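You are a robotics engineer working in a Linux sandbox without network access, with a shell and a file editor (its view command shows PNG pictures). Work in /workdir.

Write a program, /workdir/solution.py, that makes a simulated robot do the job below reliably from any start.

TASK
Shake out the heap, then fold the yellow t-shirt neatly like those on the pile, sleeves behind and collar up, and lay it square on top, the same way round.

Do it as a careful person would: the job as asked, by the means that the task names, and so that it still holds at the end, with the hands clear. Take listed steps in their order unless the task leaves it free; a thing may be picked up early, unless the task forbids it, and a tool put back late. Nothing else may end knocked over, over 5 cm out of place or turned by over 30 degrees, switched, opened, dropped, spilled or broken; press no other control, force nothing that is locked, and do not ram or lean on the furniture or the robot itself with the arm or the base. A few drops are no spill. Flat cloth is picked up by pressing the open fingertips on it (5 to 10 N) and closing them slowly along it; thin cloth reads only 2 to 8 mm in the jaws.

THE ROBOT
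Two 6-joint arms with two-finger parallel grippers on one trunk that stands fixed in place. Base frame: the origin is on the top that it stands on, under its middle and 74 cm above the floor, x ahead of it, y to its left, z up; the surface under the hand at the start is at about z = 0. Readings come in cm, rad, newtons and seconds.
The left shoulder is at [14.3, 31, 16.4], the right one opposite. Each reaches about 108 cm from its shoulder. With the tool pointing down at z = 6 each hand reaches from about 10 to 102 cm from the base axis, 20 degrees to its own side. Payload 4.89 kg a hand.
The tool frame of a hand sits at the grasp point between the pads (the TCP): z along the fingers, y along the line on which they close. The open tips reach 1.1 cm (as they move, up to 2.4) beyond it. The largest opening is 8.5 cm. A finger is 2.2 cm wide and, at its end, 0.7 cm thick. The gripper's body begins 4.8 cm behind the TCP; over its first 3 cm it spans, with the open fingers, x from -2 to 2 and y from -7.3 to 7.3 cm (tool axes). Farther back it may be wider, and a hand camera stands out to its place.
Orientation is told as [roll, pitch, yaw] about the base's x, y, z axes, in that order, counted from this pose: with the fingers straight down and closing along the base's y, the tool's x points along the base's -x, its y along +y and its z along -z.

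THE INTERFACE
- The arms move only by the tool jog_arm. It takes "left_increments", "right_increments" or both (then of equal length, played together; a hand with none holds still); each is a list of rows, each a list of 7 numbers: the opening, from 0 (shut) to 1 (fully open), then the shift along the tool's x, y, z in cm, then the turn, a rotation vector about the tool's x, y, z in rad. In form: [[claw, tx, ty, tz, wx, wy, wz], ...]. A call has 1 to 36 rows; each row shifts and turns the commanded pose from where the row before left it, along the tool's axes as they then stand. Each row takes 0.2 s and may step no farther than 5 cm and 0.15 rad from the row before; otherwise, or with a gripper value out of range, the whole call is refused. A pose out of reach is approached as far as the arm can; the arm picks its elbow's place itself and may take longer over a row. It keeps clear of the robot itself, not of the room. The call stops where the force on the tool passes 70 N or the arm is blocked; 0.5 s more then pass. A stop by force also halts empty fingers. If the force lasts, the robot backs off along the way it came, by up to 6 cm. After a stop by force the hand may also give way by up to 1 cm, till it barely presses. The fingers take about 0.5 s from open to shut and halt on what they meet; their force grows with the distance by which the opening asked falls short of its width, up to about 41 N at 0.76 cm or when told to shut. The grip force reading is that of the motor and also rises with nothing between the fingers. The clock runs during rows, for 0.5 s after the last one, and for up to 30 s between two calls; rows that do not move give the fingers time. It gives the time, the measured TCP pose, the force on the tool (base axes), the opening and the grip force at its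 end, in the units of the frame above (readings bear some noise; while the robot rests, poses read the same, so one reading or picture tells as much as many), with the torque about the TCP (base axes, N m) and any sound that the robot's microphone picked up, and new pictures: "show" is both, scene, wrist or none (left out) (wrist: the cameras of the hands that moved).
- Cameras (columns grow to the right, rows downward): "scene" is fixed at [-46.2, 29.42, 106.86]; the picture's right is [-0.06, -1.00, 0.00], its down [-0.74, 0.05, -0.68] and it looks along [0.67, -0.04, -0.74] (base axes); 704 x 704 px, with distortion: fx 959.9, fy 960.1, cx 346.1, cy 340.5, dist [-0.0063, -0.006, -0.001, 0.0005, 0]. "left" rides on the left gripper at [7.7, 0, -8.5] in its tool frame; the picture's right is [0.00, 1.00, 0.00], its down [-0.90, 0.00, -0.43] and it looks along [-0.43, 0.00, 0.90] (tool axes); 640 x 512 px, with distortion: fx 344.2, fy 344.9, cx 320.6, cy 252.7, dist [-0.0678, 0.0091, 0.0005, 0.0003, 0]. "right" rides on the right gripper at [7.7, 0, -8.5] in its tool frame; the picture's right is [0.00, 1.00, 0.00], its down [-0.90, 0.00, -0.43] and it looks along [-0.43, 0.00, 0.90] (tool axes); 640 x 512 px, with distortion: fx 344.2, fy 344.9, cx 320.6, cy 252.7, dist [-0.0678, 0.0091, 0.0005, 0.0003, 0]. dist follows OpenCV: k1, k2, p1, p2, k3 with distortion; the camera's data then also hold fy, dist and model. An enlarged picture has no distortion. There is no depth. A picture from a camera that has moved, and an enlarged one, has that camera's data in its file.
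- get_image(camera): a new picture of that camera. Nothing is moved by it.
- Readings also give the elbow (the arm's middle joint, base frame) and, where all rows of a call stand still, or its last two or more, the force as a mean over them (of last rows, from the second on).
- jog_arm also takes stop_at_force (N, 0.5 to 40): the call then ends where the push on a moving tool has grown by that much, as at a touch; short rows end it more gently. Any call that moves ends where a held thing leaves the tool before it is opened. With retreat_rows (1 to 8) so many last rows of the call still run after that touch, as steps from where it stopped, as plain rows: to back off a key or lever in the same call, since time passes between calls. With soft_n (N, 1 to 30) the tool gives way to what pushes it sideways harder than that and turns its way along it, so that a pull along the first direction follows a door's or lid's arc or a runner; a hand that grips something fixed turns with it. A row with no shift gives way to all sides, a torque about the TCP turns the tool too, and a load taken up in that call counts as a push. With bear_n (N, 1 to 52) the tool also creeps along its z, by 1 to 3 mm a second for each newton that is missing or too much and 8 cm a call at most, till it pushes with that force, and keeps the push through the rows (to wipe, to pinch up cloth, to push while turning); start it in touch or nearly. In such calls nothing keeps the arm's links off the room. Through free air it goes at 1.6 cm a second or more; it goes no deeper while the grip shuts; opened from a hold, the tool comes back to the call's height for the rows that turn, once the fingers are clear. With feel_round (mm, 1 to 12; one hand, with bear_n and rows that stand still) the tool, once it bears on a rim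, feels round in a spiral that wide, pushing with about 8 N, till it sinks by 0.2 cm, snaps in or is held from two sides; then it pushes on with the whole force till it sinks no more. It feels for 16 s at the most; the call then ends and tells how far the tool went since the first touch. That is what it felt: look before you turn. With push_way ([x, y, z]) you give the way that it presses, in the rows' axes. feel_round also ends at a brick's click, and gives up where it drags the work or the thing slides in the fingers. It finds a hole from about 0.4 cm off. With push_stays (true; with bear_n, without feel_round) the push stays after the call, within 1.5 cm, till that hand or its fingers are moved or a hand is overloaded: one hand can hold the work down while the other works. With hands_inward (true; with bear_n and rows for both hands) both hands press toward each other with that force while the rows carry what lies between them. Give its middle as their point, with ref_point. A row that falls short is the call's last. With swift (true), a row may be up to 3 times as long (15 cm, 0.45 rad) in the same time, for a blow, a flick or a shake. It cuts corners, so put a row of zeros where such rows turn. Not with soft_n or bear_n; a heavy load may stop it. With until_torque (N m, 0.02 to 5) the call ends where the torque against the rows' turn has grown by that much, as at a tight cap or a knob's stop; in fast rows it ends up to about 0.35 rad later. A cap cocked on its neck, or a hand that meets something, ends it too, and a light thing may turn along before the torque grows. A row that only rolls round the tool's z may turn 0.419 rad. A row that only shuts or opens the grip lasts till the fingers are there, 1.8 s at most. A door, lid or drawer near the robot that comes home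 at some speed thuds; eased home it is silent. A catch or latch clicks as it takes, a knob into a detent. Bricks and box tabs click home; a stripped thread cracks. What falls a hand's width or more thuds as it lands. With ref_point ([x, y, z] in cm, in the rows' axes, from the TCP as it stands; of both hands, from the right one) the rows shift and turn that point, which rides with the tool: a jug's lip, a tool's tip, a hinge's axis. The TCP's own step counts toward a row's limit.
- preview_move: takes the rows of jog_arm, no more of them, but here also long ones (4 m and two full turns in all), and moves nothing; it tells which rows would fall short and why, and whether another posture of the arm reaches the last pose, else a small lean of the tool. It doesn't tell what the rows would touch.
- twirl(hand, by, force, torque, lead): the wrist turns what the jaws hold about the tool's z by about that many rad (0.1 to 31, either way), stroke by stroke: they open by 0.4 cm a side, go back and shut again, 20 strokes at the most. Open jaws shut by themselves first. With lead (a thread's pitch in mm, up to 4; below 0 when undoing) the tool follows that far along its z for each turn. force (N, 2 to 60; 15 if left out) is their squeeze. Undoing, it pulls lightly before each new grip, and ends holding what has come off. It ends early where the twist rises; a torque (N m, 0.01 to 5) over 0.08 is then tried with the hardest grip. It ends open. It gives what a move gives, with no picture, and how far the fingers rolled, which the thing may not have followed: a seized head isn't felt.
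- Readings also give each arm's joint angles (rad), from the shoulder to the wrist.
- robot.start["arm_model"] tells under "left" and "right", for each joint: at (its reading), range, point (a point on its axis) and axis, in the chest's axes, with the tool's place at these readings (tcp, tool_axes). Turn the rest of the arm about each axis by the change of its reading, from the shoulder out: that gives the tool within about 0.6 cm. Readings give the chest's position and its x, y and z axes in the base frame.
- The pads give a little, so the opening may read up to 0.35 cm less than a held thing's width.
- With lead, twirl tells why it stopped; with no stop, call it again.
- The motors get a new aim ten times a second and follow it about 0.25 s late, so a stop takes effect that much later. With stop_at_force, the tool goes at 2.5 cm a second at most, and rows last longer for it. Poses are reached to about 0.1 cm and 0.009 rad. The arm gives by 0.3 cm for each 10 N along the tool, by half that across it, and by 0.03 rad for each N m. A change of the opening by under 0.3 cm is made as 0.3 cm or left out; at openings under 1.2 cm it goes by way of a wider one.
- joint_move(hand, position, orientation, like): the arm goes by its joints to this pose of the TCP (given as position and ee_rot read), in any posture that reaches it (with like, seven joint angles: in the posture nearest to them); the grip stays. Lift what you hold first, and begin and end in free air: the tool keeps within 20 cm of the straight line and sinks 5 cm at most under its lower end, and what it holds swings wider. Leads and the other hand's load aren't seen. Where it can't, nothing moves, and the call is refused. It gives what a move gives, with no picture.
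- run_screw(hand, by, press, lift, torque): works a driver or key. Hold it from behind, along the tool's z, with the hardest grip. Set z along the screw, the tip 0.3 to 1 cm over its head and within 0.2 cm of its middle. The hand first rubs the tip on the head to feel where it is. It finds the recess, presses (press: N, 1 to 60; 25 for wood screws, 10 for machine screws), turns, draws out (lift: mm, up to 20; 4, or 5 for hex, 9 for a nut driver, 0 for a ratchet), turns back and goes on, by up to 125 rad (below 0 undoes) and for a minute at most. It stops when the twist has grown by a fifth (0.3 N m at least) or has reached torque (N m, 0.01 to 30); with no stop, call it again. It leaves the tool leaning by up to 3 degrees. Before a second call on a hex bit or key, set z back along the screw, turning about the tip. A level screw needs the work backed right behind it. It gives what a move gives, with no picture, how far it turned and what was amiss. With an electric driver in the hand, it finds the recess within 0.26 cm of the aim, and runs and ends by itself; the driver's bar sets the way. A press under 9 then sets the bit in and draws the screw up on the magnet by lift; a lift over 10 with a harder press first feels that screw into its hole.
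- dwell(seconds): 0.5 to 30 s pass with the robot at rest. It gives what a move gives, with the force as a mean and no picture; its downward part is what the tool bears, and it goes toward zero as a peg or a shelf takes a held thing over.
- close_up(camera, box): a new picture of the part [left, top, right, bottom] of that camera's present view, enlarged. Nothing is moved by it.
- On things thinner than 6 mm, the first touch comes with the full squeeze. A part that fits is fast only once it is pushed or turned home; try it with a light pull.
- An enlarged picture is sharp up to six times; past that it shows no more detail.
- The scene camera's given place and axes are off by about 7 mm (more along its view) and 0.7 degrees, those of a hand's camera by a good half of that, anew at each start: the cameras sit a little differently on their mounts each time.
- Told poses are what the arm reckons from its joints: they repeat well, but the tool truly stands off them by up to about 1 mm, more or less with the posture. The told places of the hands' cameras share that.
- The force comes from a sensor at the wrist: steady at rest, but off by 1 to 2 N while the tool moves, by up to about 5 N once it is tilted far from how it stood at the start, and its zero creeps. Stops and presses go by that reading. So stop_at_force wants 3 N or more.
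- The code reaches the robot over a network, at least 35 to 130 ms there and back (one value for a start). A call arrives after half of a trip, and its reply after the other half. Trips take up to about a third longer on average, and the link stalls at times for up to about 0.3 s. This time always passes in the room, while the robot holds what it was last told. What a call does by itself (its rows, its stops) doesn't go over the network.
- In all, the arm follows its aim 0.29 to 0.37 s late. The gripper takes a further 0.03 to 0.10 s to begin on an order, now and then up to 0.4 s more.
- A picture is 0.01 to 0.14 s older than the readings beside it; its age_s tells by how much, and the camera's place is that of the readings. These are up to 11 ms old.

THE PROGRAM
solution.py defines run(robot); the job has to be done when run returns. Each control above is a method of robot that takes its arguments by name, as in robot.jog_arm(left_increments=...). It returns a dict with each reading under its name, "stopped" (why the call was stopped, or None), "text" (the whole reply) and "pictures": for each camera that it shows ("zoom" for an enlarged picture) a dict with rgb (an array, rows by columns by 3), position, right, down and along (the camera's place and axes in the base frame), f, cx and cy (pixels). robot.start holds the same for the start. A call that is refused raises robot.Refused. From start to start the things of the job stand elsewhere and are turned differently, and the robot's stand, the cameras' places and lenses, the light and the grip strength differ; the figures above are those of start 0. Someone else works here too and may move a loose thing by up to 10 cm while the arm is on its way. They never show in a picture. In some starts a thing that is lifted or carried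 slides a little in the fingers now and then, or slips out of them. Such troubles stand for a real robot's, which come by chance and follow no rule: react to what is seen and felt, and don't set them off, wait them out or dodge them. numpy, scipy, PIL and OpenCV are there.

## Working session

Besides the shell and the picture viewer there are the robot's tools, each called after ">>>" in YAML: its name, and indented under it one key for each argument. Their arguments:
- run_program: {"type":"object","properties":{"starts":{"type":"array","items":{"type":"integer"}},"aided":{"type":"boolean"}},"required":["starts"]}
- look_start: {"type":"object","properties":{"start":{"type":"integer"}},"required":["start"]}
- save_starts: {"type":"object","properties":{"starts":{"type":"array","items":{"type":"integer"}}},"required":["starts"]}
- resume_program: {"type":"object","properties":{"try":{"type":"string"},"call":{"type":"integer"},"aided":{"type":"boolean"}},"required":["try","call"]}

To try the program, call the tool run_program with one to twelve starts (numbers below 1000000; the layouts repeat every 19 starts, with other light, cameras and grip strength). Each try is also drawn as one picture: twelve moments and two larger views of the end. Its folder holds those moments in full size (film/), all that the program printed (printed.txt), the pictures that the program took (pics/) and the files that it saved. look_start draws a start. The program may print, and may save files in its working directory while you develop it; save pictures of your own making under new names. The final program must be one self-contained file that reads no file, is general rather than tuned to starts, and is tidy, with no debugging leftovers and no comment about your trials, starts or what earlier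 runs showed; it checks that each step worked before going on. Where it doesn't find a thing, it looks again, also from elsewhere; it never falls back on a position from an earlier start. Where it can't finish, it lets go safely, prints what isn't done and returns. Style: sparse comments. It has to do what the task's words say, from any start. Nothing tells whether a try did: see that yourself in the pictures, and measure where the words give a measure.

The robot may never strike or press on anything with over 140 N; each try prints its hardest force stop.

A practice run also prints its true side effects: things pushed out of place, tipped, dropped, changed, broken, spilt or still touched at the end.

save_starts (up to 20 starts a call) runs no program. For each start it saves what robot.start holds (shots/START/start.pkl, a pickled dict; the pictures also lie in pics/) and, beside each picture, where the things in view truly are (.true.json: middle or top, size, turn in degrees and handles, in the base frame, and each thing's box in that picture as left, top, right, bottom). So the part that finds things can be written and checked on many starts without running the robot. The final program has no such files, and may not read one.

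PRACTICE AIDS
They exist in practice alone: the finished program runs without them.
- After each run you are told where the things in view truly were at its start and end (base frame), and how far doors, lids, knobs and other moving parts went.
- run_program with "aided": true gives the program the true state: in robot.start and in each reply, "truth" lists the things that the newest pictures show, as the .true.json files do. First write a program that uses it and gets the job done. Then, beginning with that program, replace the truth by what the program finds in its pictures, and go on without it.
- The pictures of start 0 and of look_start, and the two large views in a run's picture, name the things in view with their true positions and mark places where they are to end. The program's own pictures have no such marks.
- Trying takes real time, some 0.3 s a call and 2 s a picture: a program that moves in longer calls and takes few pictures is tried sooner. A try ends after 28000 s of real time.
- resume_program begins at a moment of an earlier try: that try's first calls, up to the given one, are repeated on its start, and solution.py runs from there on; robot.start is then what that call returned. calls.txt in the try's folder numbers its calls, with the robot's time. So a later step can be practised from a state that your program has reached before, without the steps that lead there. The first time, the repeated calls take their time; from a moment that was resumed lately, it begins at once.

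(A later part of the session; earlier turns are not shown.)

>>> run_program:
  starts: [38,39,40,41,42,43,44,45,46,48,51,55]
  aided: true

```text
start 38: the program ran to its end; ended at 175 s after 78 calls; force stops 0; side effects: none; picture: runs/025_start38/film.png
truly, at the start (base frame, cm): yellow t-shirt middle [27.6, 47.9, 3.5], its own corners (two of the hem, then the upper outer ends) [[19.7, 49.9, 0.2], [27.5, 50.3, 0.1], [27.3, 37.9, 0.1], [23.0, 56.2, 0.3]], the middle of its top edge [35.7, 41.1, 0.2], 17% lying open; folded blue t-shirt middle [22.9, -15.4, 5.2], turned -59.0 degrees; folded red t-shirt middle [23.5, -15.9, 3.1], turned -58.0 degrees; folded grey t-shirt middle [23.7, -15.1, 1.0], turned -61.0 degrees
truly, at the end (base frame, cm): yellow t-shirt middle [38.8, 24.2, 0.7], its own corners (two of the hem, then the upper outer ends) [[63.5, 37.3, 0.2], [59.5, 10.4, 0.2], [30.4, 9.2, 0.1], [26.2, 39.2, 0.8]], the middle of its top edge [17.9, 25.5, 0.2], 78% lying open; folded blue t-shirt middle [22.9, -15.4, 5.2], turned -59.0 degrees; folded grey t-shirt middle [23.7, -15.1, 1.0], turned -61.0 degrees; folded red t-shirt middle [23.5, -15.9, 3.1], turned -58.0 degrees
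1], [26.9, 39.5, 0.3]] N [17.8, 24.6, 0.4] open 0.81 top 3.2
    neck fits [0.77, 1.0, 1.0]
    pairs [([[24.9, 44.8], [60.6, 7.9]], np.float64(51.4)), ([[61.8, 39.1], [27.4, 6.2]], np.float64(47.5)), ([[61.8, 39.1], [18.3, 20.4]], np.float64(47.3))]
    choose: room 2.0 cost 3.9
fell short 2.0 time_s: 156.2
left_position: [28.99, 37.04, 11.05]
left_ee_rot: [-0.011, 0.614, -1.058]
left_force: [2.4, -1.3, -0.7]
left_wrist_torque: [0.2, 0.26, 0.11]
left_width: 4.23
left_finger_force: 0.0
left_joint angles: [0.115, -0.213, 0.0, 2.417, 1.801, 2.049, -0.84]
left_elbow: [-3.0, 42.41, 57.89]
righ
fell short 1.7 time_s: 157.2
left_position: [29.23, 37.17, 11.02]
left_ee_rot: [0.003, 0.607, -1.051]
left_force: [2.3, -1.2, -0.5]
left_wrist_torque: [0.19, 0.25, 0.1]
left_width: 4.23
left_finger_force: 0.0
left_joint angles: [0.112, -0.216, 0.0, 2.423, 1.819, 2.051, -0.843]
left_elbow: [-3.1, 42.29, 57.9]
right
fell short 1.8 time_s: 161.3
left_position: [29.28, 37.16, 10.92]
left_ee_rot: [-0.002, 0.611, -1.06]
left_force: [2.2, -1.4, -1.0]
left_wrist_torque: [0.25, 0.27, 0.1]
left_width: 4.28
left_finger_force: 0.0
left_joint angles: [0.115, -0.209, 0.0, 2.421, 1.82, 2.054, -0.846]
left_elbow: [-2.91, 42.31, 57.99]
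righ
[2353|170] pinched l[26.4, 42.2, 2.9] F[3.1, -1.0, 8.7] w0.41 r[58.5, 9.8, 2.8] F[-0.7, -1.7, 10.6] w0.27
fell short 45.4 time_s: 171.5
left_position: [28.51, 38.17, 9.2]
left_ee_rot: [0.0, 0.611, -1.051]
left_force: [1.6, -1.0, -0.9]
left_wrist_torque: [0.2, 0.17, 0.06]
left_width: 0.41
left_finger_force: 44.5
left_joint angles: [0.082, -0.204, 0.0, 2.477, 1.895, 2.063, -0.873]
left_elbow: [-2.61, 42.02, 58.02]
left h
fell short 45.4 time_s: 172.5
left_position: [28.52, 38.16, 9.21]
left_ee_rot: [0.0, 0.611, -1.051]
left_force: [1.6, -1.1, -0.9]
left_wrist_torque: [0.22, 0.17, 0.06]
left_width: 0.41
left_finger_force: 44.7
left_joint angles: [0.082, -0.204, 0.0, 2.477, 1.895, 2.063, -0.873]
left_elbow: [-2.61, 42.02, 58.02]
left
Trying again: an arm was held up
[2381|172] trouble l[28.5, 38.2, 9.2] F[1.6, -1.1, -0.9] w0.41 r[53.3, 11.6, 10.1] F[0.4, 0.0, -0.3] w0.27
Not done: the shirt is not folded on the pile, because an arm was held up
fell short 11.5 time_s: 174.5
left_position: [28.52, 38.16, 9.2]
left_ee_rot: [0.0, 0.611, -1.059]
left_force: [1.6, -1.1, -1.3]
left_wrist_torque: [0.24, 0.22, 0.05]
left_width: 2.99
left_finger_force: 0.1
left_joint angles: [0.084, -0.206, 0.0, 2.478, 1.899, 2.065, -0.88]
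left_elbow: [-2.69, 41.98, 58.0]
left han

start 39: the program ran to its end; ended at 207 s after 96 calls; force stops 0; side effects: none; picture: runs/025_start39/film.png
truly, at the start (base frame, cm): yellow t-shirt middle [30.3, 27.9, 3.5], its own corners (two of the hem, then the upper outer ends) [[22.6, 30.3, 0.2], [30.4, 30.2, 0.1], [29.4, 17.9, 0.1], [26.3, 36.4, 0.3]], the middle of its top edge [38.0, 20.5, 0.2], 17% lying open; folded blue t-shirt middle [18.0, -17.6, 5.2], turned -82.0 degrees; folded red t-shirt middle [18.7, -17.7, 3.1], turned -81.0 degrees; folded grey t-shirt middle [19.2, -17.0, 1.0], turned -83.0 degrees
truly, at the end (base frame, cm): yellow t-shirt middle [16.9, -18.4, 7.5], its own corners (two of the hem, then the upper outer ends) [[20.6, -12.3, 6.6], [24.6, -24.9, 7.1], [22.8, -22.6, 7.7], [20.2, -11.0, 6.8]], the middle of its top edge [31.4, -17.2, 4.7], 30% lying open; folded blue t-shirt middle [18.0, -17.6, 5.2], turned -82.0 degrees; folded red t-shirt middle [18.7, -17.7, 3.1], turned -81.0 degrees; folded grey t-shirt middle [19.2, -17.0, 1.0], turned -83.0 degrees
ook area 1121
    truth H [[60.1, 32.2, 1.2], [59.2, 14.1, 1.8]] S [[24.1, 14.1, 0.9], [27.0, 39.8, 0.3]] N [13.2, 18.5, 0.2] open 0.67 top 3.8
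    side -1 edge [8.3 8.2 8.2 8.  8.2 8.2 8.2 8.3 8.4 8.4 8.2 7.9 7.4] max 8.4 hem 46.2 [13.4 18.7] -3.1
    choose: room 1.2 cost 3.1
    left [27.8 38. ] [ 0. 15. -3.] [18. 14.  1.]
    right [56.9 31.2] [ -0. -21.  17.] [ 38. -28.   1.]
[2113|151] pinched l[28.0, 36.0, 2.9] F[1.5, 3.4, 8.3] w0.4 r[56.5, 29.2, 2.8] F[0.9, 4.0, 10.8] w0.36
[2153|154] carried l[27.1, 17.4, 5.1] F[0.9, 0.5, 0.3] w0.4 r[55.4, 20.1, 3.5] F[1.1, 2.9, -1.8] w0.36
  v09_look area 748
    truth H [[59.0, 19.1, 1.7], [59.2, 14.1, 1.7]] S [[24.0, 13.8, 0.9], [27.1, 21.3, 1.7]] N [13.1, 18.5, 0.2] open 0.46 top 4.2
    side 1 edge [8.8 8.7 8.6 8.5 8.5 8.6 8.7 8.7 8.7 8.7 8.7 8.7 8.5] max 8.8 hem 46.3 [13.3 18.6] -3.4
    choose: room 2.0 cost 4.7
    choose: room 2.1 cost 1.9
[2286|169] pinched l[57.0, 22.8, 3.0] F[-3.8, -1.2, 7.8] w0.2 r[56.6, 11.0, 2.9] F[-1.6, -0.2, 11.4] w0.44
[2351|172] carried l[26.9, 24.5, 6.6] F[1.0, 1.5, -0.5] w0.2 r[24.8, 11.3, 6.2] F[0.9, 1.4, -0.7] w0.44
  v10_look area 397
    truth H [[28.3, 20.6, 5.5], [26.8, 14.3, 6.0]] S [[24.2, 13.5, 0.9], [27.1, 21.2, 1.1]] N [13.3, 18.4, 0.2] open 0.26 top 6.6
    packet a [ 0.4 24.8] b [-8.   8.6] nose [np.float64(24.7), np.float64(24.2)] hem 45.1 station 43.4
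    choose: room 5.3 cost 0.0
  v11_pile area 430
    truth H [[28.3, 20.6, 5.5], [26.8, 14.3, 6.0]] S [[24.2, 13.5, 0.9], [27.1, 21.2, 1.1]] N [13.3, 18.4, 0.2] open 0.26 top 6.6
pile [ 17.4 -18.1] 8.5 [23.5 21.   6.6]
    choose: room 1.9 cost 2.0
    place [array([-31., -17., -77.]), array([-7., 17., 97.])]
[2531|190] pinched l[35.9, 24.9, 3.2] F[2.4, 2.2, 8.0] w0.8 r[34.7, 10.5, 3.4] F[1.7, -1.0, 8.6] w0.72
    truth H [[29.6, -11.9, 9.3], [31.0, -21.7, 7.8]] S [[33.7, -20.7, 13.8], [30.9, -10.7, 13.9]] N [34.3, -17.6, 1.6] open 0.08 top 29.2 box [[25.6, -8.3, 11.7], [28.6, -24.2, 9.0], [35.5, -24.0, 21.5], [32.8, -7.4, 22.1]]
[2708|199] carried l[7.8, -11.3, 11.8] F[1.5, 2.3, -2.4] w0.76 r[8.6, -25.8, 12.0] F[0.1, 0.9, 1.0] w0.68
    choose: room 3.7 cost 0.3
  v12_end area 475
    truth H [[20.6, -12.3, 6.6], [24.6, -24.9, 7.1]] S [[22.8, -22.6, 7.7], [20.2, -11.0, 6.8]] N [31.4, -17.2, 4.7] open 0.3 top 10.5 box [[3.8, -10.5, 7.5], [7.7, -28.7, 9.3], [33.8, -22.7, 5.2], [31.0, -7.9, 5.8]]
    edges off (rear, right / front, left) [[-1.0, 0.0], [1.8, -0.7]] fill 0.89
The yellow shirt lies folded on the pile.

start 40: the program ran to its end; ended at 165 s after 72 calls; force stops 0; side effects: none; picture: runs/025_start40/film.png
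truly, at the start (base frame, cm): yellow t-shirt middle [31.6, 47.7, 3.5], its own corners (two of the hem, then the upper outer ends) [[23.6, 47.1, 0.2], [30.9, 49.9, 0.1], [34.5, 38.1, 0.1], [24.7, 54.2, 0.3]], the middle of its top edge [41.5, 43.7, 0.2], 17% lying open; folded blue t-shirt middle [22.6, -14.1, 5.2], turned -117.0 degrees; folded red t-shirt middle [22.5, -14.6, 3.1], turned -116.0 degrees; folded grey t-shirt middle [23.2, -14.1, 1.0], turned -118.0 degrees
truly, at the end (base frame, cm): yellow t-shirt middle [37.7, 23.6, 0.7], its own corners (two of the hem, then the upper outer ends) [[61.7, 38.9, 1.2], [60.3, 7.1, 0.2], [31.1, 8.0, 0.1], [26.6, 37.2, 0.1]], the middle of its top edge [17.3, 23.7, 0.3], 81% lying open; folded blue t-shirt middle [22.6, -14.1, 5.2], turned -117.0 degrees; folded grey t-shirt middle [23.2, -14.2, 1.0], turned -119.0 degrees; folded red t-shirt middle [22.4, -14.6, 3.1], turned -116.0 degrees
.2, 2.0, 9.3] w0.32 r[56.2, 10.1, 2.8] F[0.5, -3.2, 9.2] w0.32
[2020|116] carried l[57.4, 37.8, 3.6] F[0.7, -0.9, -0.1] w0.32 r[57.4, 9.5, 3.5] F[-0.3, 0.0, -0.5] w0.32
  v07_look area 1510
    truth H [[61.3, 40.9, 0.2], [60.5, 6.5, 0.2]] S [[30.3, 8.1, 0.1], [26.7, 41.9, 0.1]] N [16.2, 24.1, 0.2] open 0.85 top 3.5
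    neck fits [0.77, 0.67, 0.74]
    choose: room 2.2 cost 2.0
[2094|130] pinched l[57.0, 37.6, 2.8] F[-1.2, 3.4, 13.0] w0.29 r[56.5, 9.9, 2.8] F[-0.4, -0.4, 7.2] w0.32
[2199|141] carried l[56.1, 37.8, 3.5] F[1.0, -0.3, -0.3] w0.29 r[56.0, 9.3, 3.5] F[0.1, -0.1, -0.6] w0.32
  v08_look area 1488
    truth H [[60.8, 40.6, 0.2], [60.5, 6.3, 0.4]] S [[31.5, 8.1, 0.1], [27.6, 39.6, 0.1]] N [17.7, 23.4, 0.2] open 0.85 top 2.9
    neck fits [0.82, 0.86, 0.82]
    pairs [([[22.2, 42.6], [60.2, 7.1]], np.float64(51.9)), ([[60.9, 39.7], [17.2, 17.8]], np.float64(48.8))]
    choose: room 2.1 cost 3.9
fell short 1.5 time_s: 148.7
left_position: [27.84, 35.69, 11.03]
left_ee_rot: [-0.002, 0.612, -0.874]
left_force: [-1.4, -0.9, 0.7]
left_wrist_torque: [0.03, -0.21, -0.13]
left_width: 4.28
left_finger_force: 0.1
left_joint angles: [0.112, -0.197, 0.0, 2.386, 1.716, 1.977, -0.661]
left_elbow: [-2.41, 42.19, 58.09]
[2347|161] pinched l[24.3, 40.3, 2.9] F[-1.6, -0.5, 10.1] w0.4 r[58.3, 9.2, 2.7] F[0.7, 1.4, 8.7] w0.65
fell short 45.6 time_s: 162.4
left_position: [27.02, 36.77, 9.27]
left_ee_rot: [0.004, 0.611, -0.874]
left_force: [-0.9, -0.6, 0.1]
left_wrist_torque: [0.06, -0.13, -0.08]
left_width: 0.4
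left_finger_force: 43.2
left_joint angles: [0.084, -0.199, 0.0, 2.447, 1.792, 1.993, -0.693]
left_elbow: [-2.5, 42.02, 58.1]
lef
fell short 45.3 time_s: 163.5
left_position: [27.12, 36.77, 9.26]
left_ee_rot: [0.003, 0.613, -0.874]
left_force: [-1.3, -0.1, 0.5]
left_wrist_torque: [-0.03, -0.2, -0.09]
left_width: 0.4
left_finger_force: 42.6
left_joint angles: [0.084, -0.197, 0.0, 2.447, 1.794, 1.995, -0.693]
left_elbow: [-2.3, 42.0, 58.09]
lef
Trying again: an arm was held up
[2392|164] trouble l[27.1, 36.8, 9.3] F[-1.3, -0.1, 0.5] w0.4 r[53.5, 11.0, 9.8] F[-0.2, -0.1, -0.6] w0.36
Not done: the shirt is not folded on the pile, because an arm was held up
fell short 11.5 time_s: 165.4
left_position: [27.12, 36.75, 9.26]
left_ee_rot: [0.003, 0.613, -0.874]
left_force: [-1.6, 0.1, 0.7]
left_wrist_torque: [-0.06, -0.23, -0.12]
left_width: 3.0
left_finger_force: 0.1
left_joint angles: [0.084, -0.195, 0.0, 2.445, 1.794, 1.995, -0.693]
left_elbow: [-2.3, 42.0, 58.09]
left

start 41: the program ran to its end; ended at 188 s after 82 calls; force stops 0; side effects: none; picture: runs/025_start41/film.png
truly, at the start (base frame, cm): yellow t-shirt middle [29.4, 35.9, 3.5], its own corners (two of the hem, then the upper outer ends) [[21.8, 33.0, 0.2], [28.1, 37.8, 0.1], [34.9, 27.5, 0.1], [20.9, 40.1, 0.3]], the middle of its top edge [40.0, 34.8, 0.2], 17% lying open; folded blue t-shirt middle [28.7, -20.3, 5.2], turned -113.0 degrees; folded red t-shirt middle [28.6, -21.0, 3.1], turned -112.0 degrees; folded grey t-shirt middle [29.3, -20.5, 1.0], turned -115.0 degrees
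truly, at the end (base frame, cm): yellow t-shirt middle [26.9, -18.9, 7.7], its own corners (two of the hem, then the upper outer ends) [[35.2, -17.2, 7.3], [35.1, -30.3, 6.6], [29.7, -24.0, 7.2], [28.2, -21.7, 6.7]], the middle of its top edge [40.2, -22.5, 6.4], 28% lying open; folded blue t-shirt middle [28.7, -20.3, 5.2], turned -113.0 degrees; folded red t-shirt middle [28.6, -21.0, 3.1], turned -112.0 degrees; folded grey t-shirt middle [29.3, -20.5, 1.0], turned -115.0 degrees
  truth H [[59.2, 31.4, 1.0], [58.3, 14.8, 1.8]] S [[23.4, 14.3, 1.4], [22.8, 43.9, 0.9]] N [12.1, 17.9, 0.2] open 0.68 top 3.4
    side -1 edge [7.3 7.4 7.5 7.5 7.6 7.9 8.  8.1 8.  7.9 7.8 7.7 7.6] max 8.1 hem 47.2 [11.2 17.8] -1.6
    choose: room 1.1 cost 3.9
    left [25.8 40.8] [-0. 15. -2.] [-0. 15. -2.]
    right [55.3 31.2] [  0. -21.  -2.] [ 37. -17. -14.]
[1959|130] pinched l[26.0, 38.8, 2.8] F[1.1, 1.0, 6.0] w0.25 r[55.0, 29.2, 2.7] F[0.6, 1.7, 9.2] w0.28
[2004|133] carried l[25.6, 14.4, 5.3] F[-0.1, 0.2, 0.2] w0.25 r[54.1, 20.9, 3.6] F[-0.3, -0.8, -1.0] w0.28
  v08_look area 770
    truth H [[58.3, 21.5, 3.0], [58.4, 14.8, 1.9]] S [[23.3, 14.3, 1.4], [25.6, 15.1, 4.9]] N [12.3, 18.1, 0.2] open 0.46 top 5.7
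    side 1 edge [9.8 9.4 9.2 9.1 8.9 9.  8.9 9.  9.  9.1 9.2 9.3 9.3] max 9.8 hem 47.2 [11.2 17.7] -1.5
    choose: room 2.2 cost 4.0
    choose: room 2.0 cost 1.6
[2097|148] pinched l[55.5, 24.4, 3.2] F[-2.6, 0.8, 9.9] w0.15 r[55.9, 10.9, 2.8] F[-2.5, -2.8, 10.7] w0.43
[2155|152] carried l[23.5, 25.0, 6.7] F[0.1, -0.4, 0.1] w0.15 r[21.9, 10.9, 6.5] F[0.4, -0.5, -0.6] w0.4
  v09_look area 377
    truth H [[25.7, 21.3, 6.7], [24.7, 13.8, 5.4]] S [[23.3, 14.2, 1.3], [23.3, 15.8, 3.1]] N [12.6, 17.8, 0.2] open 0.23 top 7.0
    packet a [ 1.  23.7] b [-7.5  9.4] nose [np.float64(23.6), np.float64(23.2)] hem 46.3 station 44.6
    choose: room 8.5 cost 0.0
  v10_pile area 434
    truth H [[25.7, 21.3, 6.7], [24.7, 13.8, 5.4]] S [[23.3, 14.2, 1.3], [23.3, 15.8, 3.1]] N [12.6, 17.8, 0.2] open 0.23 top 7.0
pile [ 28.2 -20.4] -23.0 [23.6 21.2  6.6]
    choose: room 2.0 cost 0.6
    place [array([  -8.,  -16., -112.]), array([ 0.,  0., 67.])]
[2367|170] pinched l[32.6, 25.4, 3.4] F[1.4, 1.1, 10.9] w0.68 r[31.8, 11.0, 3.3] F[2.3, -0.9, 8.0] w0.84
    truth H [[41.7, -20.5, 8.3], [39.8, -32.2, 5.4]] S [[41.2, -29.1, 13.9], [39.9, -27.5, 15.6]] N [46.1, -27.2, 3.7] open 0.1 top 29.2 box [[36.0, -33.2, 7.9], [42.4, -34.6, 5.6], [48.6, -18.7, 9.5], [41.4, -15.6, 10.1]]
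[2578|180] carried l[23.2, -8.8, 12.0] F[0.0, -2.0, -0.2] w0.68 r[16.8, -22.6, 12.2] F[0.3, 0.0, -0.3] w0.78
    choose: room 6.4 cost 0.0
  v11_end area 464
    truth H [[35.2, -17.2, 7.3], [35.1, -30.3, 6.6]] S [[29.7, -24.0, 7.2], [28.2, -21.7, 6.7]] N [40.2, -22.5, 6.4] open 0.28 top 10.4 box [[14.4, -24.3, 8.2], [37.3, -30.6, 6.9], [42.0, -15.5, 7.9], [19.4, -6.7, 7.2]]
    edges off (rear, right / front, left) [[-2.1, 1.3], [0.6, 0.3]] fill 0.88
The yellow shirt lies folded on the pile.

start 42: the program ran to its end; ended at 196 s after 81 calls; force stops 0; side effects: none; picture: runs/025_start42/film.png
truly, at the start (base frame, cm): yellow t-shirt middle [31.5, 29.6, 3.5], its own corners (two of the hem, then the upper outer ends) [[23.4, 29.2, 0.2], [30.8, 31.8, 0.1], [34.1, 19.9, 0.1], [24.7, 36.3, 0.3]], the middle of its top edge [41.2, 25.3, 0.2], 18% lying open; folded blue t-shirt middle [25.8, -21.8, 5.2], turned -78.0 degrees; folded red t-shirt middle [26.5, -21.9, 3.1], turned -77.0 degrees
truly, at the end (base frame, cm): yellow t-shirt middle [25.5, -21.3, 7.3], its own corners (two of the hem, then the upper outer ends) [[29.2, -8.8, 1.3], [36.8, -30.1, 6.7], [32.4, -20.3, 7.4], [27.6, -22.6, 7.9]], the middle of its top edge [38.7, -18.6, 4.0], 32% lying open; folded blue t-shirt middle [25.8, -21.8, 5.2], turned -78.0 degrees; folded red t-shirt middle [26.5, -21.9, 3.1], turned -77.0 degrees; folded grey t-shirt middle [26.9, -21.1, 1.0], turned -80.0 degrees
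 1193
    truth H [[59.4, 32.4, 0.2], [58.8, 14.3, 1.9]] S [[20.9, 17.5, 1.6], [28.8, 34.3, 2.2]] N [12.3, 18.4, 0.2] open 0.69 top 3.9
    side -1 edge [8.6 8.8 8.8 8.9 8.9 9.  8.9 9.  8.9 8.8 8.9 8.6 8.4] max 9.1 hem 47.8 [11.1 17.5] -1.9
    choose: room 1.0 cost 3.5
    left [25.2 37.2] [-0. 15. -2.] [36. 12.  7.]
    right [55.8 31.2] [  0. -21.  18.] [ 38. -28.   2.]
[2179|140] pinched l[25.4, 35.3, 2.9] F[-0.4, 0.7, 7.2] w0.43 r[55.5, 29.2, 2.7] F[-0.2, 1.3, 9.1] w0.36
[2225|143] carried l[25.1, 16.1, 4.7] F[-1.5, 0.4, 0.4] w0.4 r[54.6, 19.8, 3.6] F[-1.8, 0.4, 1.4] w0.32
  v08_look area 822
    truth H [[57.4, 17.2, 2.1], [58.8, 14.4, 1.9]] S [[20.9, 17.9, 1.5], [27.7, 16.5, 1.3]] N [12.3, 18.4, 0.2] open 0.48 top 4.4
    side 1 edge [9.7 9.6 9.5 9.5 9.4 9.5 9.4 9.4 9.5 9.3 8.7 8.2 7.5] max 9.7 hem 47.8 [11.1 17.6] -1.9
    choose: room 2.0 cost 4.1
    choose: room 1.6 cost 1.7
[2291|156] pinched l[55.6, 22.0, 3.0] F[-1.1, 2.3, 8.7] w0.24 r[55.4, 9.6, 2.8] F[-1.0, -1.8, 9.2] w0.36
[2347|160] carried l[23.7, 24.2, 6.4] F[-0.4, -0.6, 0.4] w0.24 r[22.1, 11.0, 6.4] F[0.1, 0.5, -0.1] w0.32
  v09_look area 414
    truth H [[24.7, 20.7, 6.7], [26.0, 14.6, 6.2]] S [[20.9, 18.0, 1.4], [27.6, 16.4, 1.3]] N [12.4, 18.4, 0.2] open 0.25 top 7.4
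    packet a [ 0.7 24.1] b [-8.6  9.3] nose [np.float64(24.0), np.float64(23.8)] hem 46.1 station 44.4
    choose: room 9.7 cost 0.0
  v10_pile area 436
    truth H [[24.7, 20.7, 6.7], [26.0, 14.6, 6.2]] S [[20.9, 18.0, 1.4], [27.6, 16.4, 1.3]] N [12.4, 18.4, 0.2] open 0.25 top 7.4
pile [ 26.  -21.4] 12.0 [23.6 21.1  6.1]
    choose: room 2.3 cost 1.8
    place [array([ -7., -17., -77.]), array([ 35.,   5., 103.])]
[2519|178] pinched l[32.9, 24.5, 3.4] F[1.9, -0.1, 10.8] w0.68 r[32.2, 10.1, 3.4] F[0.4, -0.3, 9.0] w0.48
    truth H [[37.3, -7.7, 7.2], [41.0, -26.7, 5.1]] S [[42.1, -18.5, 9.7], [41.6, -19.6, 14.6]] N [43.2, -18.0, 1.8] open 0.09 top 28.3 box [[33.8, -9.1, 9.2], [38.0, -28.9, 6.8], [44.9, -26.8, 22.6], [42.1, -8.4, 6.8]]
[2703|187] carried l[15.1, -15.3, 11.6] F[1.0, -0.4, 0.0] w0.4 r[19.1, -29.8, 11.4] F[2.7, 1.5, 3.1] w0.43
    choose: room 7.7 cost 0.0
  v11_end area 503
    truth H [[29.2, -8.8, 1.3], [36.8, -30.1, 6.7]] S [[32.4, -20.3, 7.4], [27.6, -22.6, 7.9]] N [38.7, -18.6, 4.0] open 0.32 top 9.8 box [[12.5, -14.1, 8.2], [17.7, -33.1, 8.7], [40.3, -27.8, 5.0], [36.8, -9.3, 6.1]]
    edges off (rear, right / front, left) [[-0.1, -0.8], [1.6, 1.1]] fill 0.87
The yellow shirt lies folded on the pile.

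start 43: the program ran to its end; ended at 194 s after 83 calls; force stops 0; side effects: none; picture: runs/025_start43/film.png
truly, at the start (base frame, cm): yellow t-shirt middle [28.8, 28.5, 3.5], its own corners (two of the hem, then the upper outer ends) [[20.7, 28.9, 0.2], [28.3, 30.8, 0.1], [30.5, 18.7, 0.1], [22.6, 35.7, 0.3]], the middle of its top edge [38.1, 23.4, 0.2], 17% lying open; folded blue t-shirt middle [20.5, -13.8, 5.2], turned -76.0 degrees; folded red t-shirt middle [21.1, -13.9, 3.1], turned -74.0 degrees; folded grey t-shirt middle [21.6, -13.1, 1.0], turned -77.0 degrees
truly, at the end (base frame, cm): yellow t-shirt middle [18.4, -14.5, 7.5], its own corners (two of the hem, then the upper outer ends) [[27.3, -5.5, 7.2], [29.1, -17.6, 6.6], [21.2, -23.0, 7.1], [22.6, -18.7, 8.0]], the middle of its top edge [31.6, -11.4, 6.4], 28% lying open; folded blue t-shirt middle [20.5, -13.8, 5.2], turned -76.0 degrees; folded red t-shirt middle [21.1, -13.9, 3.1], turned -74.0 degrees; folded grey t-shirt middle [21.6, -13.1, 1.0], turned -77.0 degrees
ok area 1232
    truth H [[58.9, 38.7, 1.3], [58.2, 20.8, 2.2]] S [[23.6, 16.3, 3.5], [27.6, 44.0, 2.5]] N [11.9, 24.2, 0.2] open 0.7 top 3.5
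    side -1 edge [8.7 8.8 8.7 8.8 8.8 8.8 8.9 9.  9.  9.  8.9 8.6 8.3] max 9.0 hem 48.4 [10.7 23.5] -1.5
    choose: room 1.3 cost 3.3
    left [25.9 46.3] [ 0. 15. 18.] [17.  8. 22.]
    right [55.9 37.9] [  0. -21.  -2.] [ 37. -17. -14.]
[2209|137] pinched l[26.2, 44.4, 3.0] F[1.3, 2.3, 6.6] w0.36 r[55.7, 36.0, 2.8] F[2.2, 1.0, 8.0] w0.31
[2248|141] carried l[25.6, 20.1, 5.2] F[1.4, -0.1, 1.4] w0.36 r[54.7, 26.0, 3.6] F[1.7, -1.3, -1.6] w0.28
  v08_look area 840
    truth H [[58.0, 24.7, 2.0], [58.2, 20.8, 2.2]] S [[23.7, 14.9, 3.6], [25.1, 17.9, 1.5]] N [11.9, 24.2, 0.2] open 0.49 top 4.2
    side 1 edge [9.1 9.3 9.4 9.3 9.2 9.3 9.2 9.2 9.3 9.5 9.4 9.5 9.4] max 9.5 hem 48.3 [10.7 23.5] -1.6
    choose: room 2.0 cost 3.5
    choose: room 2.0 cost 2.1
[2402|160] pinched l[56.1, 29.6, 2.8] F[2.3, 0.6, 5.8] w0.31 r[56.0, 16.1, 2.8] F[0.4, -2.8, 10.3] w0.45
[2453|164] carried l[23.7, 30.2, 6.2] F[1.9, 0.7, 1.5] w0.31 r[21.5, 15.8, 6.2] F[1.8, -1.1, -1.7] w0.39
  v09_look area 399
    truth H [[23.6, 26.0, 5.3], [21.8, 21.8, 5.1]] S [[23.5, 15.3, 2.3], [25.1, 17.9, 1.2]] N [12.1, 24.1, 0.2] open 0.25 top 6.3
    packet a [ 0.5 24. ] b [-8.8  9.2] nose [np.float64(22.1), np.float64(24.2)] hem 46.9 station 45.2
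    choose: room 9.7 cost 0.0
  v10_pile area 445
    truth H [[23.6, 26.0, 5.3], [21.8, 21.8, 5.1]] S [[23.5, 15.3, 2.3], [25.1, 17.9, 1.2]] N [12.1, 24.1, 0.2] open 0.25 top 6.3
pile [ 20.3 -13.5] 14.1 [23.9 21.4  6. ]
    choose: room 2.5 cost 1.2
    place [array([ -1., -18., -76.]), array([ 18.,   2., 104.])]
[2609|177] pinched l[30.4, 30.5, 3.6] F[3.1, 0.3, 8.5] w0.73 r[32.3, 15.9, 3.4] F[2.5, -0.2, 8.4] w0.67
    truth H [[32.8, -4.3, 6.1], [34.2, -14.6, 6.9]] S [[34.8, -18.2, 16.3], [36.2, -14.3, 15.8]] N [36.3, -8.8, 3.6] open 0.08 top 28.9 box [[29.2, -1.0, 7.4], [32.1, -19.7, 7.7], [38.5, -18.2, 25.4], [35.2, -0.1, 15.7]]
[2752|186] carried l[8.8, -8.0, 11.4] F[1.9, 0.2, 0.1] w0.67 r[13.2, -22.6, 11.4] F[1.1, 1.3, 2.6] w0.64
    choose: room 7.6 cost 0.0
  v11_end area 475
    truth H [[27.3, -5.5, 7.2], [29.1, -17.6, 6.6]] S [[21.2, -23.0, 7.1], [22.6, -18.7, 8.0]] N [31.6, -11.4, 6.4] open 0.28 top 10.4 box [[6.1, -6.8, 8.2], [9.8, -25.3, 9.6], [32.0, -20.0, 6.7], [29.9, -2.2, 7.0]]
    edges off (rear, right / front, left) [[-1.4, 0.0], [0.3, -0.3]] fill 0.88
The yellow shirt lies folded on the pile.

start 44: the program ran to its end; ended at 228 s after 93 calls; force stops 0; side effects: none; picture: runs/025_start44/film.png
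truly, at the start (base frame, cm): yellow t-shirt middle [27.6, 27.3, 3.5], its own corners (two of the hem, then the upper outer ends) [[19.6, 26.7, 0.2], [26.9, 29.5, 0.1], [30.6, 17.8, 0.1], [20.7, 33.8, 0.3]], the middle of its top edge [37.5, 23.4, 0.2], 17% lying open; folded blue t-shirt middle [18.9, -14.4, 5.2], turned -91.0 degrees; folded red t-shirt middle [19.2, -15.1, 3.1], turned -90.0 degrees; folded grey t-shirt middle [19.7, -14.7, 1.0], turned -93.0 degrees
truly, at the end (base frame, cm): yellow t-shirt middle [37.5, 22.2, 0.6], its own corners (two of the hem, then the upper outer ends) [[60.5, 37.1, 0.2], [61.4, 6.3, 1.1], [28.9, 5.1, 0.1], [26.9, 37.0, 0.8]], the middle of its top edge [16.4, 22.7, 0.3], 85% lying open; folded blue t-shirt middle [18.9, -14.4, 5.2], turned -91.0 degrees; folded red t-shirt middle [19.2, -15.1, 3.1], turned -90.0 degrees; folded grey t-shirt middle [19.7, -14.7, 1.0], turned -93.0 degrees
 area 1226
    truth H [[49.6, 41.2, 0.3], [61.0, 9.3, 0.8]] S [[24.5, 10.8, 0.1], [15.8, 31.3, 1.0]] N [19.1, 18.5, 0.5] open 0.69 top 3.9
    neck fits [1.19, 0.86, 0.89]
    choose: room 3.0 cost 1.1
[2080|120] pinched l[48.5, 37.2, 2.6] F[-0.2, 2.6, 8.1] w0.3 r[56.8, 10.9, 2.8] F[0.3, -2.8, 8.8] w0.3
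[2176|130] carried l[57.4, 36.2, 3.6] F[-0.5, 0.2, -0.2] w0.3 r[57.3, 7.6, 3.5] F[-0.8, 0.0, 0.4] w0.27
  v07_look area 1565
    truth H [[61.5, 38.8, 0.3], [61.1, 6.4, 0.5]] S [[29.8, 5.2, 0.1], [23.5, 43.6, 1.3]] N [16.2, 22.0, 0.4] open 0.87 top 3.5
    neck fits [0.49, 0.81, 1.0]
    choose: room 1.2 cost 5.4
[2308|148] pinched l[20.8, 34.0, 2.8] F[0.0, -1.2, 7.4] w0.65 r[20.4, 8.5, 2.7] F[0.8, 1.6, 7.5] w0.3
[2412|157] carried l[19.2, 34.7, 3.5] F[1.5, -0.5, 1.4] w0.27 r[19.0, 8.9, 3.5] F[0.3, -0.5, 1.0] w0.3
  v08_look area 1532
    truth H [[57.5, 37.8, 0.2], [59.0, 5.0, 1.4]] S [[24.1, 2.1, 0.7], [26.3, 39.6, 0.6]] N [12.3, 21.5, 0.4] open 0.85 top 3.0
    neck fits [0.72, 0.93, 0.82]
    choose: room 2.5 cost 1.6
[2502|168] pinched l[55.4, 35.7, 2.8] F[-2.1, 2.3, 9.9] w0.27 r[56.4, 7.2, 2.8] F[0.8, -3.1, 10.3] w0.3
[2606|177] carried l[57.6, 36.0, 3.4] F[-0.8, 0.6, 0.7] w0.27 r[58.0, 7.4, 3.5] F[-0.7, -0.1, 0.3] w0.3
  v09_look area 1574
    truth H [[60.4, 37.7, 0.2], [61.4, 5.2, 1.2]] S [[27.9, 4.0, 0.1], [26.5, 35.1, 0.7]] N [15.1, 22.3, 0.2] open 0.87 top 2.8
    neck fits [0.43, 0.76, 0.84]
    choose: room 0.2 cost 10.0
  tight 0.4 (0.5, 'left', 'joint/reach', 0)
[2661|191] pinched l[19.6, 34.2, 2.8] F[0.7, 0.7, 7.3] w0.34 r[19.8, 9.2, 2.7] F[0.9, 1.2, 7.4] w0.3
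[2727|200] carried l[19.2, 34.6, 3.6] F[1.4, -1.1, 1.4] w0.3 r[19.1, 8.8, 3.5] F[0.0, 0.2, 1.1] w0.27
  v10_look area 1586
    truth H [[57.7, 37.4, 0.2], [59.4, 5.8, 1.1]] S [[24.4, 1.1, 0.1], [25.9, 40.1, 0.8]] N [12.3, 22.0, 0.4] open 0.88 top 2.7
    neck fits [0.62, 0.75, 0.83]
    choose: room 2.0 cost 1.6
[2772|214] pinched l[55.9, 35.4, 2.8] F[-0.5, 2.3, 10.0] w0.46 r[56.6, 7.7, 2.8] F[-0.1, -1.2, 9.8] w0.34
[2897|223] carried l[57.7, 36.2, 3.5] F[-0.5, 0.1, 0.1] w0.46 r[57.8, 7.6, 3.5] F[-0.5, 0.3, 0.0] w0.34
  v11_look area 1518
    truth H [[60.5, 37.1, 0.2], [61.4, 6.3, 1.1]] S [[28.9, 5.1, 0.1], [26.9, 37.0, 0.8]] N [16.4, 22.7, 0.3] open 0.85 top 3.8
    neck fits [0.45, 0.81, 0.84]
Trying again: enough
[2920|228] trouble l[42.2, 20.9, 50.1] F[0.6, 0.3, 0.7] w8.51 r[38.2, -22.0, 38.0] F[0.2, -0.2, 0.2] w4.29
Not done: the shirt is not folded on the pile, because enough

start 45: the program ran to its end; ended at 181 s after 81 calls; force stops 0; side effects: none; picture: runs/025_start45/film.png
truly, at the start (base frame, cm): yellow t-shirt middle [28.8, 20.2, 3.5], its own corners (two of the hem, then the upper outer ends) [[20.9, 22.0, 0.2], [28.7, 22.5, 0.1], [28.6, 10.1, 0.1], [24.1, 28.4, 0.3]], the middle of its top edge [36.9, 13.4, 0.2], 17% lying open
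truly, at the end (base frame, cm): yellow t-shirt middle [14.8, -20.5, 7.6], its own corners (two of the hem, then the upper outer ends) [[20.9, -13.7, 6.9], [23.6, -30.4, 7.3], [17.7, -24.3, 6.7], [21.5, -11.8, 6.4]], the middle of its top edge [29.2, -21.6, 5.0], 30% lying open; folded blue t-shirt middle [15.0, -21.4, 5.2], turned -97.0 degrees; folded red t-shirt middle [15.2, -22.5, 3.1], turned -96.0 degrees; folded grey t-shirt middle [15.8, -22.2, 1.0], turned -98.0 degrees
 H [[58.5, 34.8, 0.6], [58.8, 17.1, 1.9]] S [[25.8, 15.9, 1.8], [20.3, 33.7, 0.1]] N [12.1, 18.7, 0.2] open 0.67 top 4.0
    side -1 edge [9.  9.  8.9 9.1 9.1 9.2 9.2 9.1 9.1 8.9 8.7 8.4 8.2] max 9.2 hem 47.5 [11.4 17.7] -0.5
    choose: room 1.3 cost 2.5
    left [24.9 33.9] [ 0. 15. -0.] [36. 12.  8.]
    right [55.6 33. ] [  0. -21.  20.] [ 38. -28.   3.]
[2008|126] pinched l[25.2, 31.8, 2.9] F[0.4, 0.9, 8.3] w0.76 r[55.3, 30.9, 2.8] F[-0.8, 3.0, 8.6] w0.32
[2043|128] carried l[25.3, 20.6, 4.7] F[-0.2, 0.6, -0.4] w0.44 r[54.6, 20.7, 3.5] F[-1.0, -0.4, 1.1] w0.32
  v08_look area 798
    truth H [[57.3, 21.8, 3.0], [58.8, 17.2, 1.7]] S [[25.8, 15.7, 1.8], [22.9, 27.7, 1.7]] N [12.0, 18.5, 0.2] open 0.47 top 4.9
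    side 1 edge [ 9.6 10.1  9.6  8.1  8.3  8.5  8.6  8.6  8.5  8.3  8.3  8.2  8.1] max 10.1 hem 47.6 [11.3 17.7] -0.6
    choose: room 2.0 cost 4.2
    choose: room 1.5 cost 1.7
[2161|146] pinched l[55.8, 23.4, 2.9] F[-1.4, 2.0, 9.7] w0.28 r[55.6, 11.1, 2.9] F[-0.9, 0.3, 7.4] w0.21
[2208|149] carried l[23.7, 24.3, 6.5] F[0.4, -0.5, 0.6] w0.23 r[22.4, 11.0, 6.4] F[-0.5, 0.2, 1.9] w0.21
  v09_look area 412
    truth H [[20.9, 21.5, 7.9], [25.2, 16.5, 6.4]] S [[25.7, 15.8, 1.9], [23.2, 27.7, 1.5]] N [12.1, 18.4, 0.2] open 0.26 top 7.9
    packet a [ 1. 25.] b [-8.8  8.8] nose [np.float64(25.0), np.float64(24.5)] hem 46.0 station 44.3
    choose: room 4.1 cost 0.0
  v10_pile area 434
    truth H [[20.9, 21.5, 7.9], [25.2, 16.5, 6.4]] S [[25.7, 15.8, 1.9], [23.2, 27.7, 1.5]] N [12.1, 18.4, 0.2] open 0.26 top 7.9
pile [ 15.2 -21.3] -7.1 [23.6 21.2  6.2]
    choose: room 2.4 cost 2.3
    place [array([-18.,  -2., -97.]), array([-49.,  10.,  78.])]
[2313|162] pinched l[33.9, 24.7, 3.3] F[1.2, 1.0, 7.5] w0.64 r[33.3, 10.3, 3.4] F[0.5, 0.0, 8.2] w0.53
    truth H [[29.0, -16.6, 8.4], [28.4, -29.4, 5.5]] S [[27.9, -25.6, 12.7], [29.0, -13.7, 10.3]] N [32.0, -23.2, 1.4] open 0.08 top 28.9 box [[25.1, -30.4, 8.4], [30.6, -32.9, 24.5], [32.5, -14.0, 24.7], [25.2, -13.3, 10.8]]
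[2483|172] carried l[7.3, -12.9, 11.7] F[0.9, -0.5, -0.3] w0.64 r[2.9, -26.6, 11.0] F[0.4, 1.4, 0.6] w0.44
    choose: room 3.2 cost 1.0
  v11_end area 503
    truth H [[20.9, -13.7, 6.9], [23.6, -30.4, 7.3]] S [[17.7, -24.3, 6.7], [21.5, -11.8, 6.4]] N [29.2, -21.6, 5.0] open 0.3 top 10.7 box [[2.7, -28.3, 8.9], [27.9, -29.9, 6.0], [31.6, -16.4, 6.7], [3.7, -10.7, 7.7]]
    edges off (rear, right / front, left) [[-1.5, 1.3], [2.5, 1.3]] fill 0.86
The yellow shirt lies folded on the pile.

start 46: the program ran to its end; ended at 194 s after 81 calls; force stops 0; side effects: none; picture: runs/025_start46/film.png
truly, at the start (base frame, cm): yellow t-shirt middle [26.0, 28.6, 3.5], its own corners (two of the hem, then the upper outer ends) [[18.2, 30.8, 0.2], [26.0, 30.9, 0.1], [25.4, 18.6, 0.1], [21.7, 37.0, 0.3]], the middle of its top edge [33.9, 21.5, 0.2], 17% lying open; folded blue t-shirt middle [22.2, -19.1, 5.2], turned -75.0 degrees; folded red t-shirt middle [22.9, -19.2, 3.1], turned -74.0 degrees; folded grey t-shirt middle [23.3, -18.4, 1.0], turned -76.0 degrees
truly, at the end (base frame, cm): yellow t-shirt middle [20.8, -19.9, 7.7], its own corners (two of the hem, then the upper outer ends) [[27.4, -11.7, 6.8], [29.7, -24.7, 7.8], [23.9, -26.6, 8.7], [25.3, -11.4, 7.8]], the middle of its top edge [34.7, -17.6, 5.8], 29% lying open; folded blue t-shirt middle [22.2, -19.1, 5.2], turned -75.0 degrees; folded red t-shirt middle [22.9, -19.2, 3.1], turned -74.0 degrees; folded grey t-shirt middle [23.3, -18.4, 1.0], turned -76.0 degrees
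 1172
    truth H [[59.0, 34.2, 0.4], [58.1, 11.6, 2.6]] S [[25.5, 13.5, 1.2], [24.2, 29.4, 0.1]] N [12.5, 19.2, 0.2] open 0.67 top 3.6
    side -1 edge [8.1 8.5 8.5 8.4 8.5 8.5 8.7 8.7 8.7 8.6 8.8 8.9 9. ] max 9.1 hem 47.9 [11.3 18.6] -2.1
    choose: room 1.3 cost 2.6
    left [25.4 35.8] [ 0. 15. -2.] [36. 12.  7.]
    right [56.1 32.7] [  0. -21.  18.] [ 38. -28.   2.]
[2158|130] pinched l[25.7, 33.8, 3.1] F[0.3, 1.3, 7.3] w0.38 r[55.8, 30.6, 2.8] F[1.5, 2.6, 9.0] w0.38
[2193|132] carried l[25.3, 19.8, 4.7] F[-1.1, -1.5, 1.1] w0.38 r[54.7, 20.5, 3.5] F[1.2, 0.6, -0.5] w0.35
  v08_look area 797
    truth H [[58.0, 19.0, 2.7], [58.0, 11.6, 2.6]] S [[25.4, 13.4, 1.2], [23.3, 27.7, 1.9]] N [12.3, 19.0, 0.2] open 0.47 top 3.5
    side 1 edge [8.7 8.8 9.5 8.7 8.6 8.5 8.6 8.6 8.7 8.6 8.5 8.3 8.3] max 9.5 hem 48.2 [10.9 18.5] -1.9
    choose: room 2.1 cost 3.6
    choose: room 1.5 cost 1.3
[2426|156] pinched l[56.1, 23.6, 2.8] F[0.6, 0.6, 11.2] w0.9 r[55.8, 9.8, 2.7] F[-1.2, -1.3, 10.7] w0.35
[2478|160] carried l[23.7, 25.3, 6.5] F[0.5, -1.1, 0.9] w0.77 r[22.0, 11.0, 6.5] F[0.5, 0.2, -0.1] w0.35
  v09_look area 382
    truth H [[24.6, 21.2, 4.8], [23.5, 14.2, 6.0]] S [[25.4, 13.5, 1.0], [23.2, 27.8, 1.3]] N [12.3, 19.0, 0.2] open 0.23 top 6.2
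    packet a [ 0.6 23.3] b [-8.1  9.2] nose [np.float64(23.2), np.float64(23.0)] hem 46.6 station 44.9
    choose: room 7.6 cost 0.0
  v10_pile area 448
    truth H [[24.6, 21.2, 4.8], [23.5, 14.2, 6.0]] S [[25.4, 13.5, 1.0], [23.2, 27.8, 1.3]] N [12.3, 19.0, 0.2] open 0.23 top 6.2
pile [ 21.6 -19.2] 15.3 [24.  21.4  6.5]
    choose: room 2.1 cost 2.3
    place [array([ -2., -18., -74.]), array([ 47.,  19., 114.])]
[2697|177] pinched l[31.8, 25.6, 3.3] F[2.3, 0.4, 9.2] w0.67 r[31.2, 11.2, 3.3] F[1.4, -0.9, 7.8] w0.8
    truth H [[33.0, -10.0, 6.9], [35.9, -21.9, 6.2]] S [[38.6, -21.6, 15.7], [33.6, -8.7, 9.9]] N [38.6, -15.4, 2.9] open 0.09 top 28.9 box [[28.8, -7.3, 9.1], [33.4, -25.0, 6.8], [41.5, -23.4, 8.2], [35.5, -5.6, 23.3]]
[2796|186] carried l[10.0, -13.8, 12.0] F[2.1, -0.7, 0.2] w0.64 r[15.2, -27.2, 11.4] F[-0.4, -0.2, 0.3] w0.7
    choose: room 5.3 cost 0.0
  v11_end area 496
    truth H [[27.4, -11.7, 6.8], [29.7, -24.7, 7.8]] S [[23.9, -26.6, 8.7], [25.3, -11.4, 7.8]] N [34.7, -17.6, 5.8] open 0.29 top 10.5 box [[7.6, -12.7, 7.6], [12.4, -30.6, 8.6], [35.2, -27.0, 6.8], [32.7, -8.8, 6.4]]
    edges off (rear, right / front, left) [[-1.3, -0.2], [1.6, -0.4]] fill 0.87
The yellow shirt lies folded on the pile.

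start 48: the program ran to its end; ended at 288 s after 112 calls; force stops 0; side effects: none; picture: runs/025_start48/film.png
truly, at the start (base frame, cm): yellow t-shirt middle [30.4, 20.0, 3.5], its own corners (two of the hem, then the upper outer ends) [[22.8, 17.1, 0.2], [29.1, 21.9, 0.1], [35.9, 11.6, 0.1], [21.9, 24.2, 0.3]], the middle of its top edge [41.0, 18.9, 0.2], 17% lying open; folded blue t-shirt middle [24.9, -22.9, 5.2], turned -99.0 degrees; folded red t-shirt middle [25.0, -24.2, 3.1], turned -98.0 degrees; folded grey t-shirt middle [25.7, -23.9, 1.0], turned -101.0 degrees
truly, at the end (base frame, cm): yellow t-shirt middle [24.6, -23.0, 7.4], its own corners (two of the hem, then the upper outer ends) [[34.1, -17.8, 6.7], [29.6, -34.0, 6.4], [22.8, -27.3, 6.7], [31.0, -25.3, 6.8]], the middle of its top edge [38.2, -26.3, 4.3], 33% lying open; folded blue t-shirt middle [24.9, -22.9, 5.2], turned -99.0 degrees; folded red t-shirt middle [25.0, -24.2, 3.1], turned -98.0 degrees; folded grey t-shirt middle [25.7, -23.9, 1.0], turned -101.0 degrees
], [59.0, 14.9, 2.1]] S [[28.4, 16.5, 2.1], [25.9, 39.6, 1.6]] N [12.8, 17.9, 0.2] open 0.68 top 3.4
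    side -1 edge [9.3 9.7 9.7 9.8 9.8 9.7 9.7 9.5 9.3 9.1 8.9 8.5 8. ] max 9.9 hem 48.4 [11.5 17.9] -0.9
    choose: room 1.4 cost 3.3
    left [26.4 39.5] [-0. 15. -1.] [18. 14.  4.]
    right [56.5 34.8] [  0. -21.  19.] [ 38. -28.   3.]
[3107|222] pinched l[26.6, 37.3, 2.8] F[0.3, 1.8, 7.9] w0.22 r[56.0, 32.7, 2.8] F[-1.3, 2.6, 7.7] w0.33
[3151|226] carried l[26.6, 15.8, 5.1] F[-0.6, -0.4, 0.3] w0.22 r[55.4, 18.5, 3.8] F[-2.4, 1.3, 0.8] w0.3
  v11_look area 907
    truth H [[56.3, 17.8, 2.5], [59.0, 14.9, 2.0]] S [[28.5, 13.6, 2.6], [25.7, 16.1, 2.7]] N [12.7, 17.8, 0.2] open 0.51 top 3.5
    side 1 edge [10.1 10.8 11.2 11.3 11.5 11.5 11.4 11.1 10.7 10.   9.9  9.2  8.8] max 11.5 hem 48.6 [11.3 17.8] -0.9
    choose: room 1.9 cost 4.3
    choose: room 1.3 cost 2.0
[3220|238] pinched l[56.5, 23.9, 3.0] F[-0.7, 1.7, 7.2] w0.22 r[56.6, 11.6, 3.0] F[-3.9, -0.9, 8.8] w0.0
[3303|248] pinched l[56.5, 23.9, 3.0] F[-0.3, 1.7, 7.3] w0.22 r[56.5, 12.0, 3.0] F[-3.5, -0.7, 8.5] w0.3
[3342|252] carried l[23.2, 24.5, 6.6] F[-0.3, 0.7, 0.6] w0.18 r[21.7, 11.4, 6.4] F[-1.6, 0.8, 0.0] w0.3
  v12_look area 483
    truth H [[25.3, 21.3, 3.7], [23.3, 14.2, 5.3]] S [[28.1, 13.6, 2.1], [25.4, 15.9, 2.0]] N [12.8, 17.7, 0.2] open 0.28 top 6.7
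    packet a [ 0.8 25.4] b [-9.6 11.1] nose [np.float64(24.6), np.float64(25.1)] hem 47.0 station 45.3
    choose: room 7.0 cost 0.0
  v13_pile area 440
    truth H [[25.3, 21.3, 3.7], [23.3, 14.2, 5.3]] S [[28.1, 13.6, 2.1], [25.4, 15.9, 2.0]] N [12.8, 17.7, 0.2] open 0.28 top 6.7
pile [ 24.9 -22.8] -9.3 [23.7 21.2  5.7]
    choose: room 2.0 cost 1.8
    place [array([-14., -32., -95.]), array([-6., 17., 80.])]
[3454|271] pinched l[33.1, 25.5, 3.5] F[1.4, 0.8, 9.6] w0.41 r[33.8, 11.0, 3.4] F[1.0, -0.8, 9.5] w0.67
    truth H [[38.2, -19.0, 6.4], [37.0, -33.3, 7.4]] S [[38.2, -29.8, 17.7], [37.8, -26.2, 9.8]] N [41.4, -27.1, 1.0] open 0.1 top 28.2 box [[33.6, -34.7, 8.5], [40.1, -35.5, 23.3], [45.2, -16.7, 9.7], [38.2, -14.8, 6.7]]
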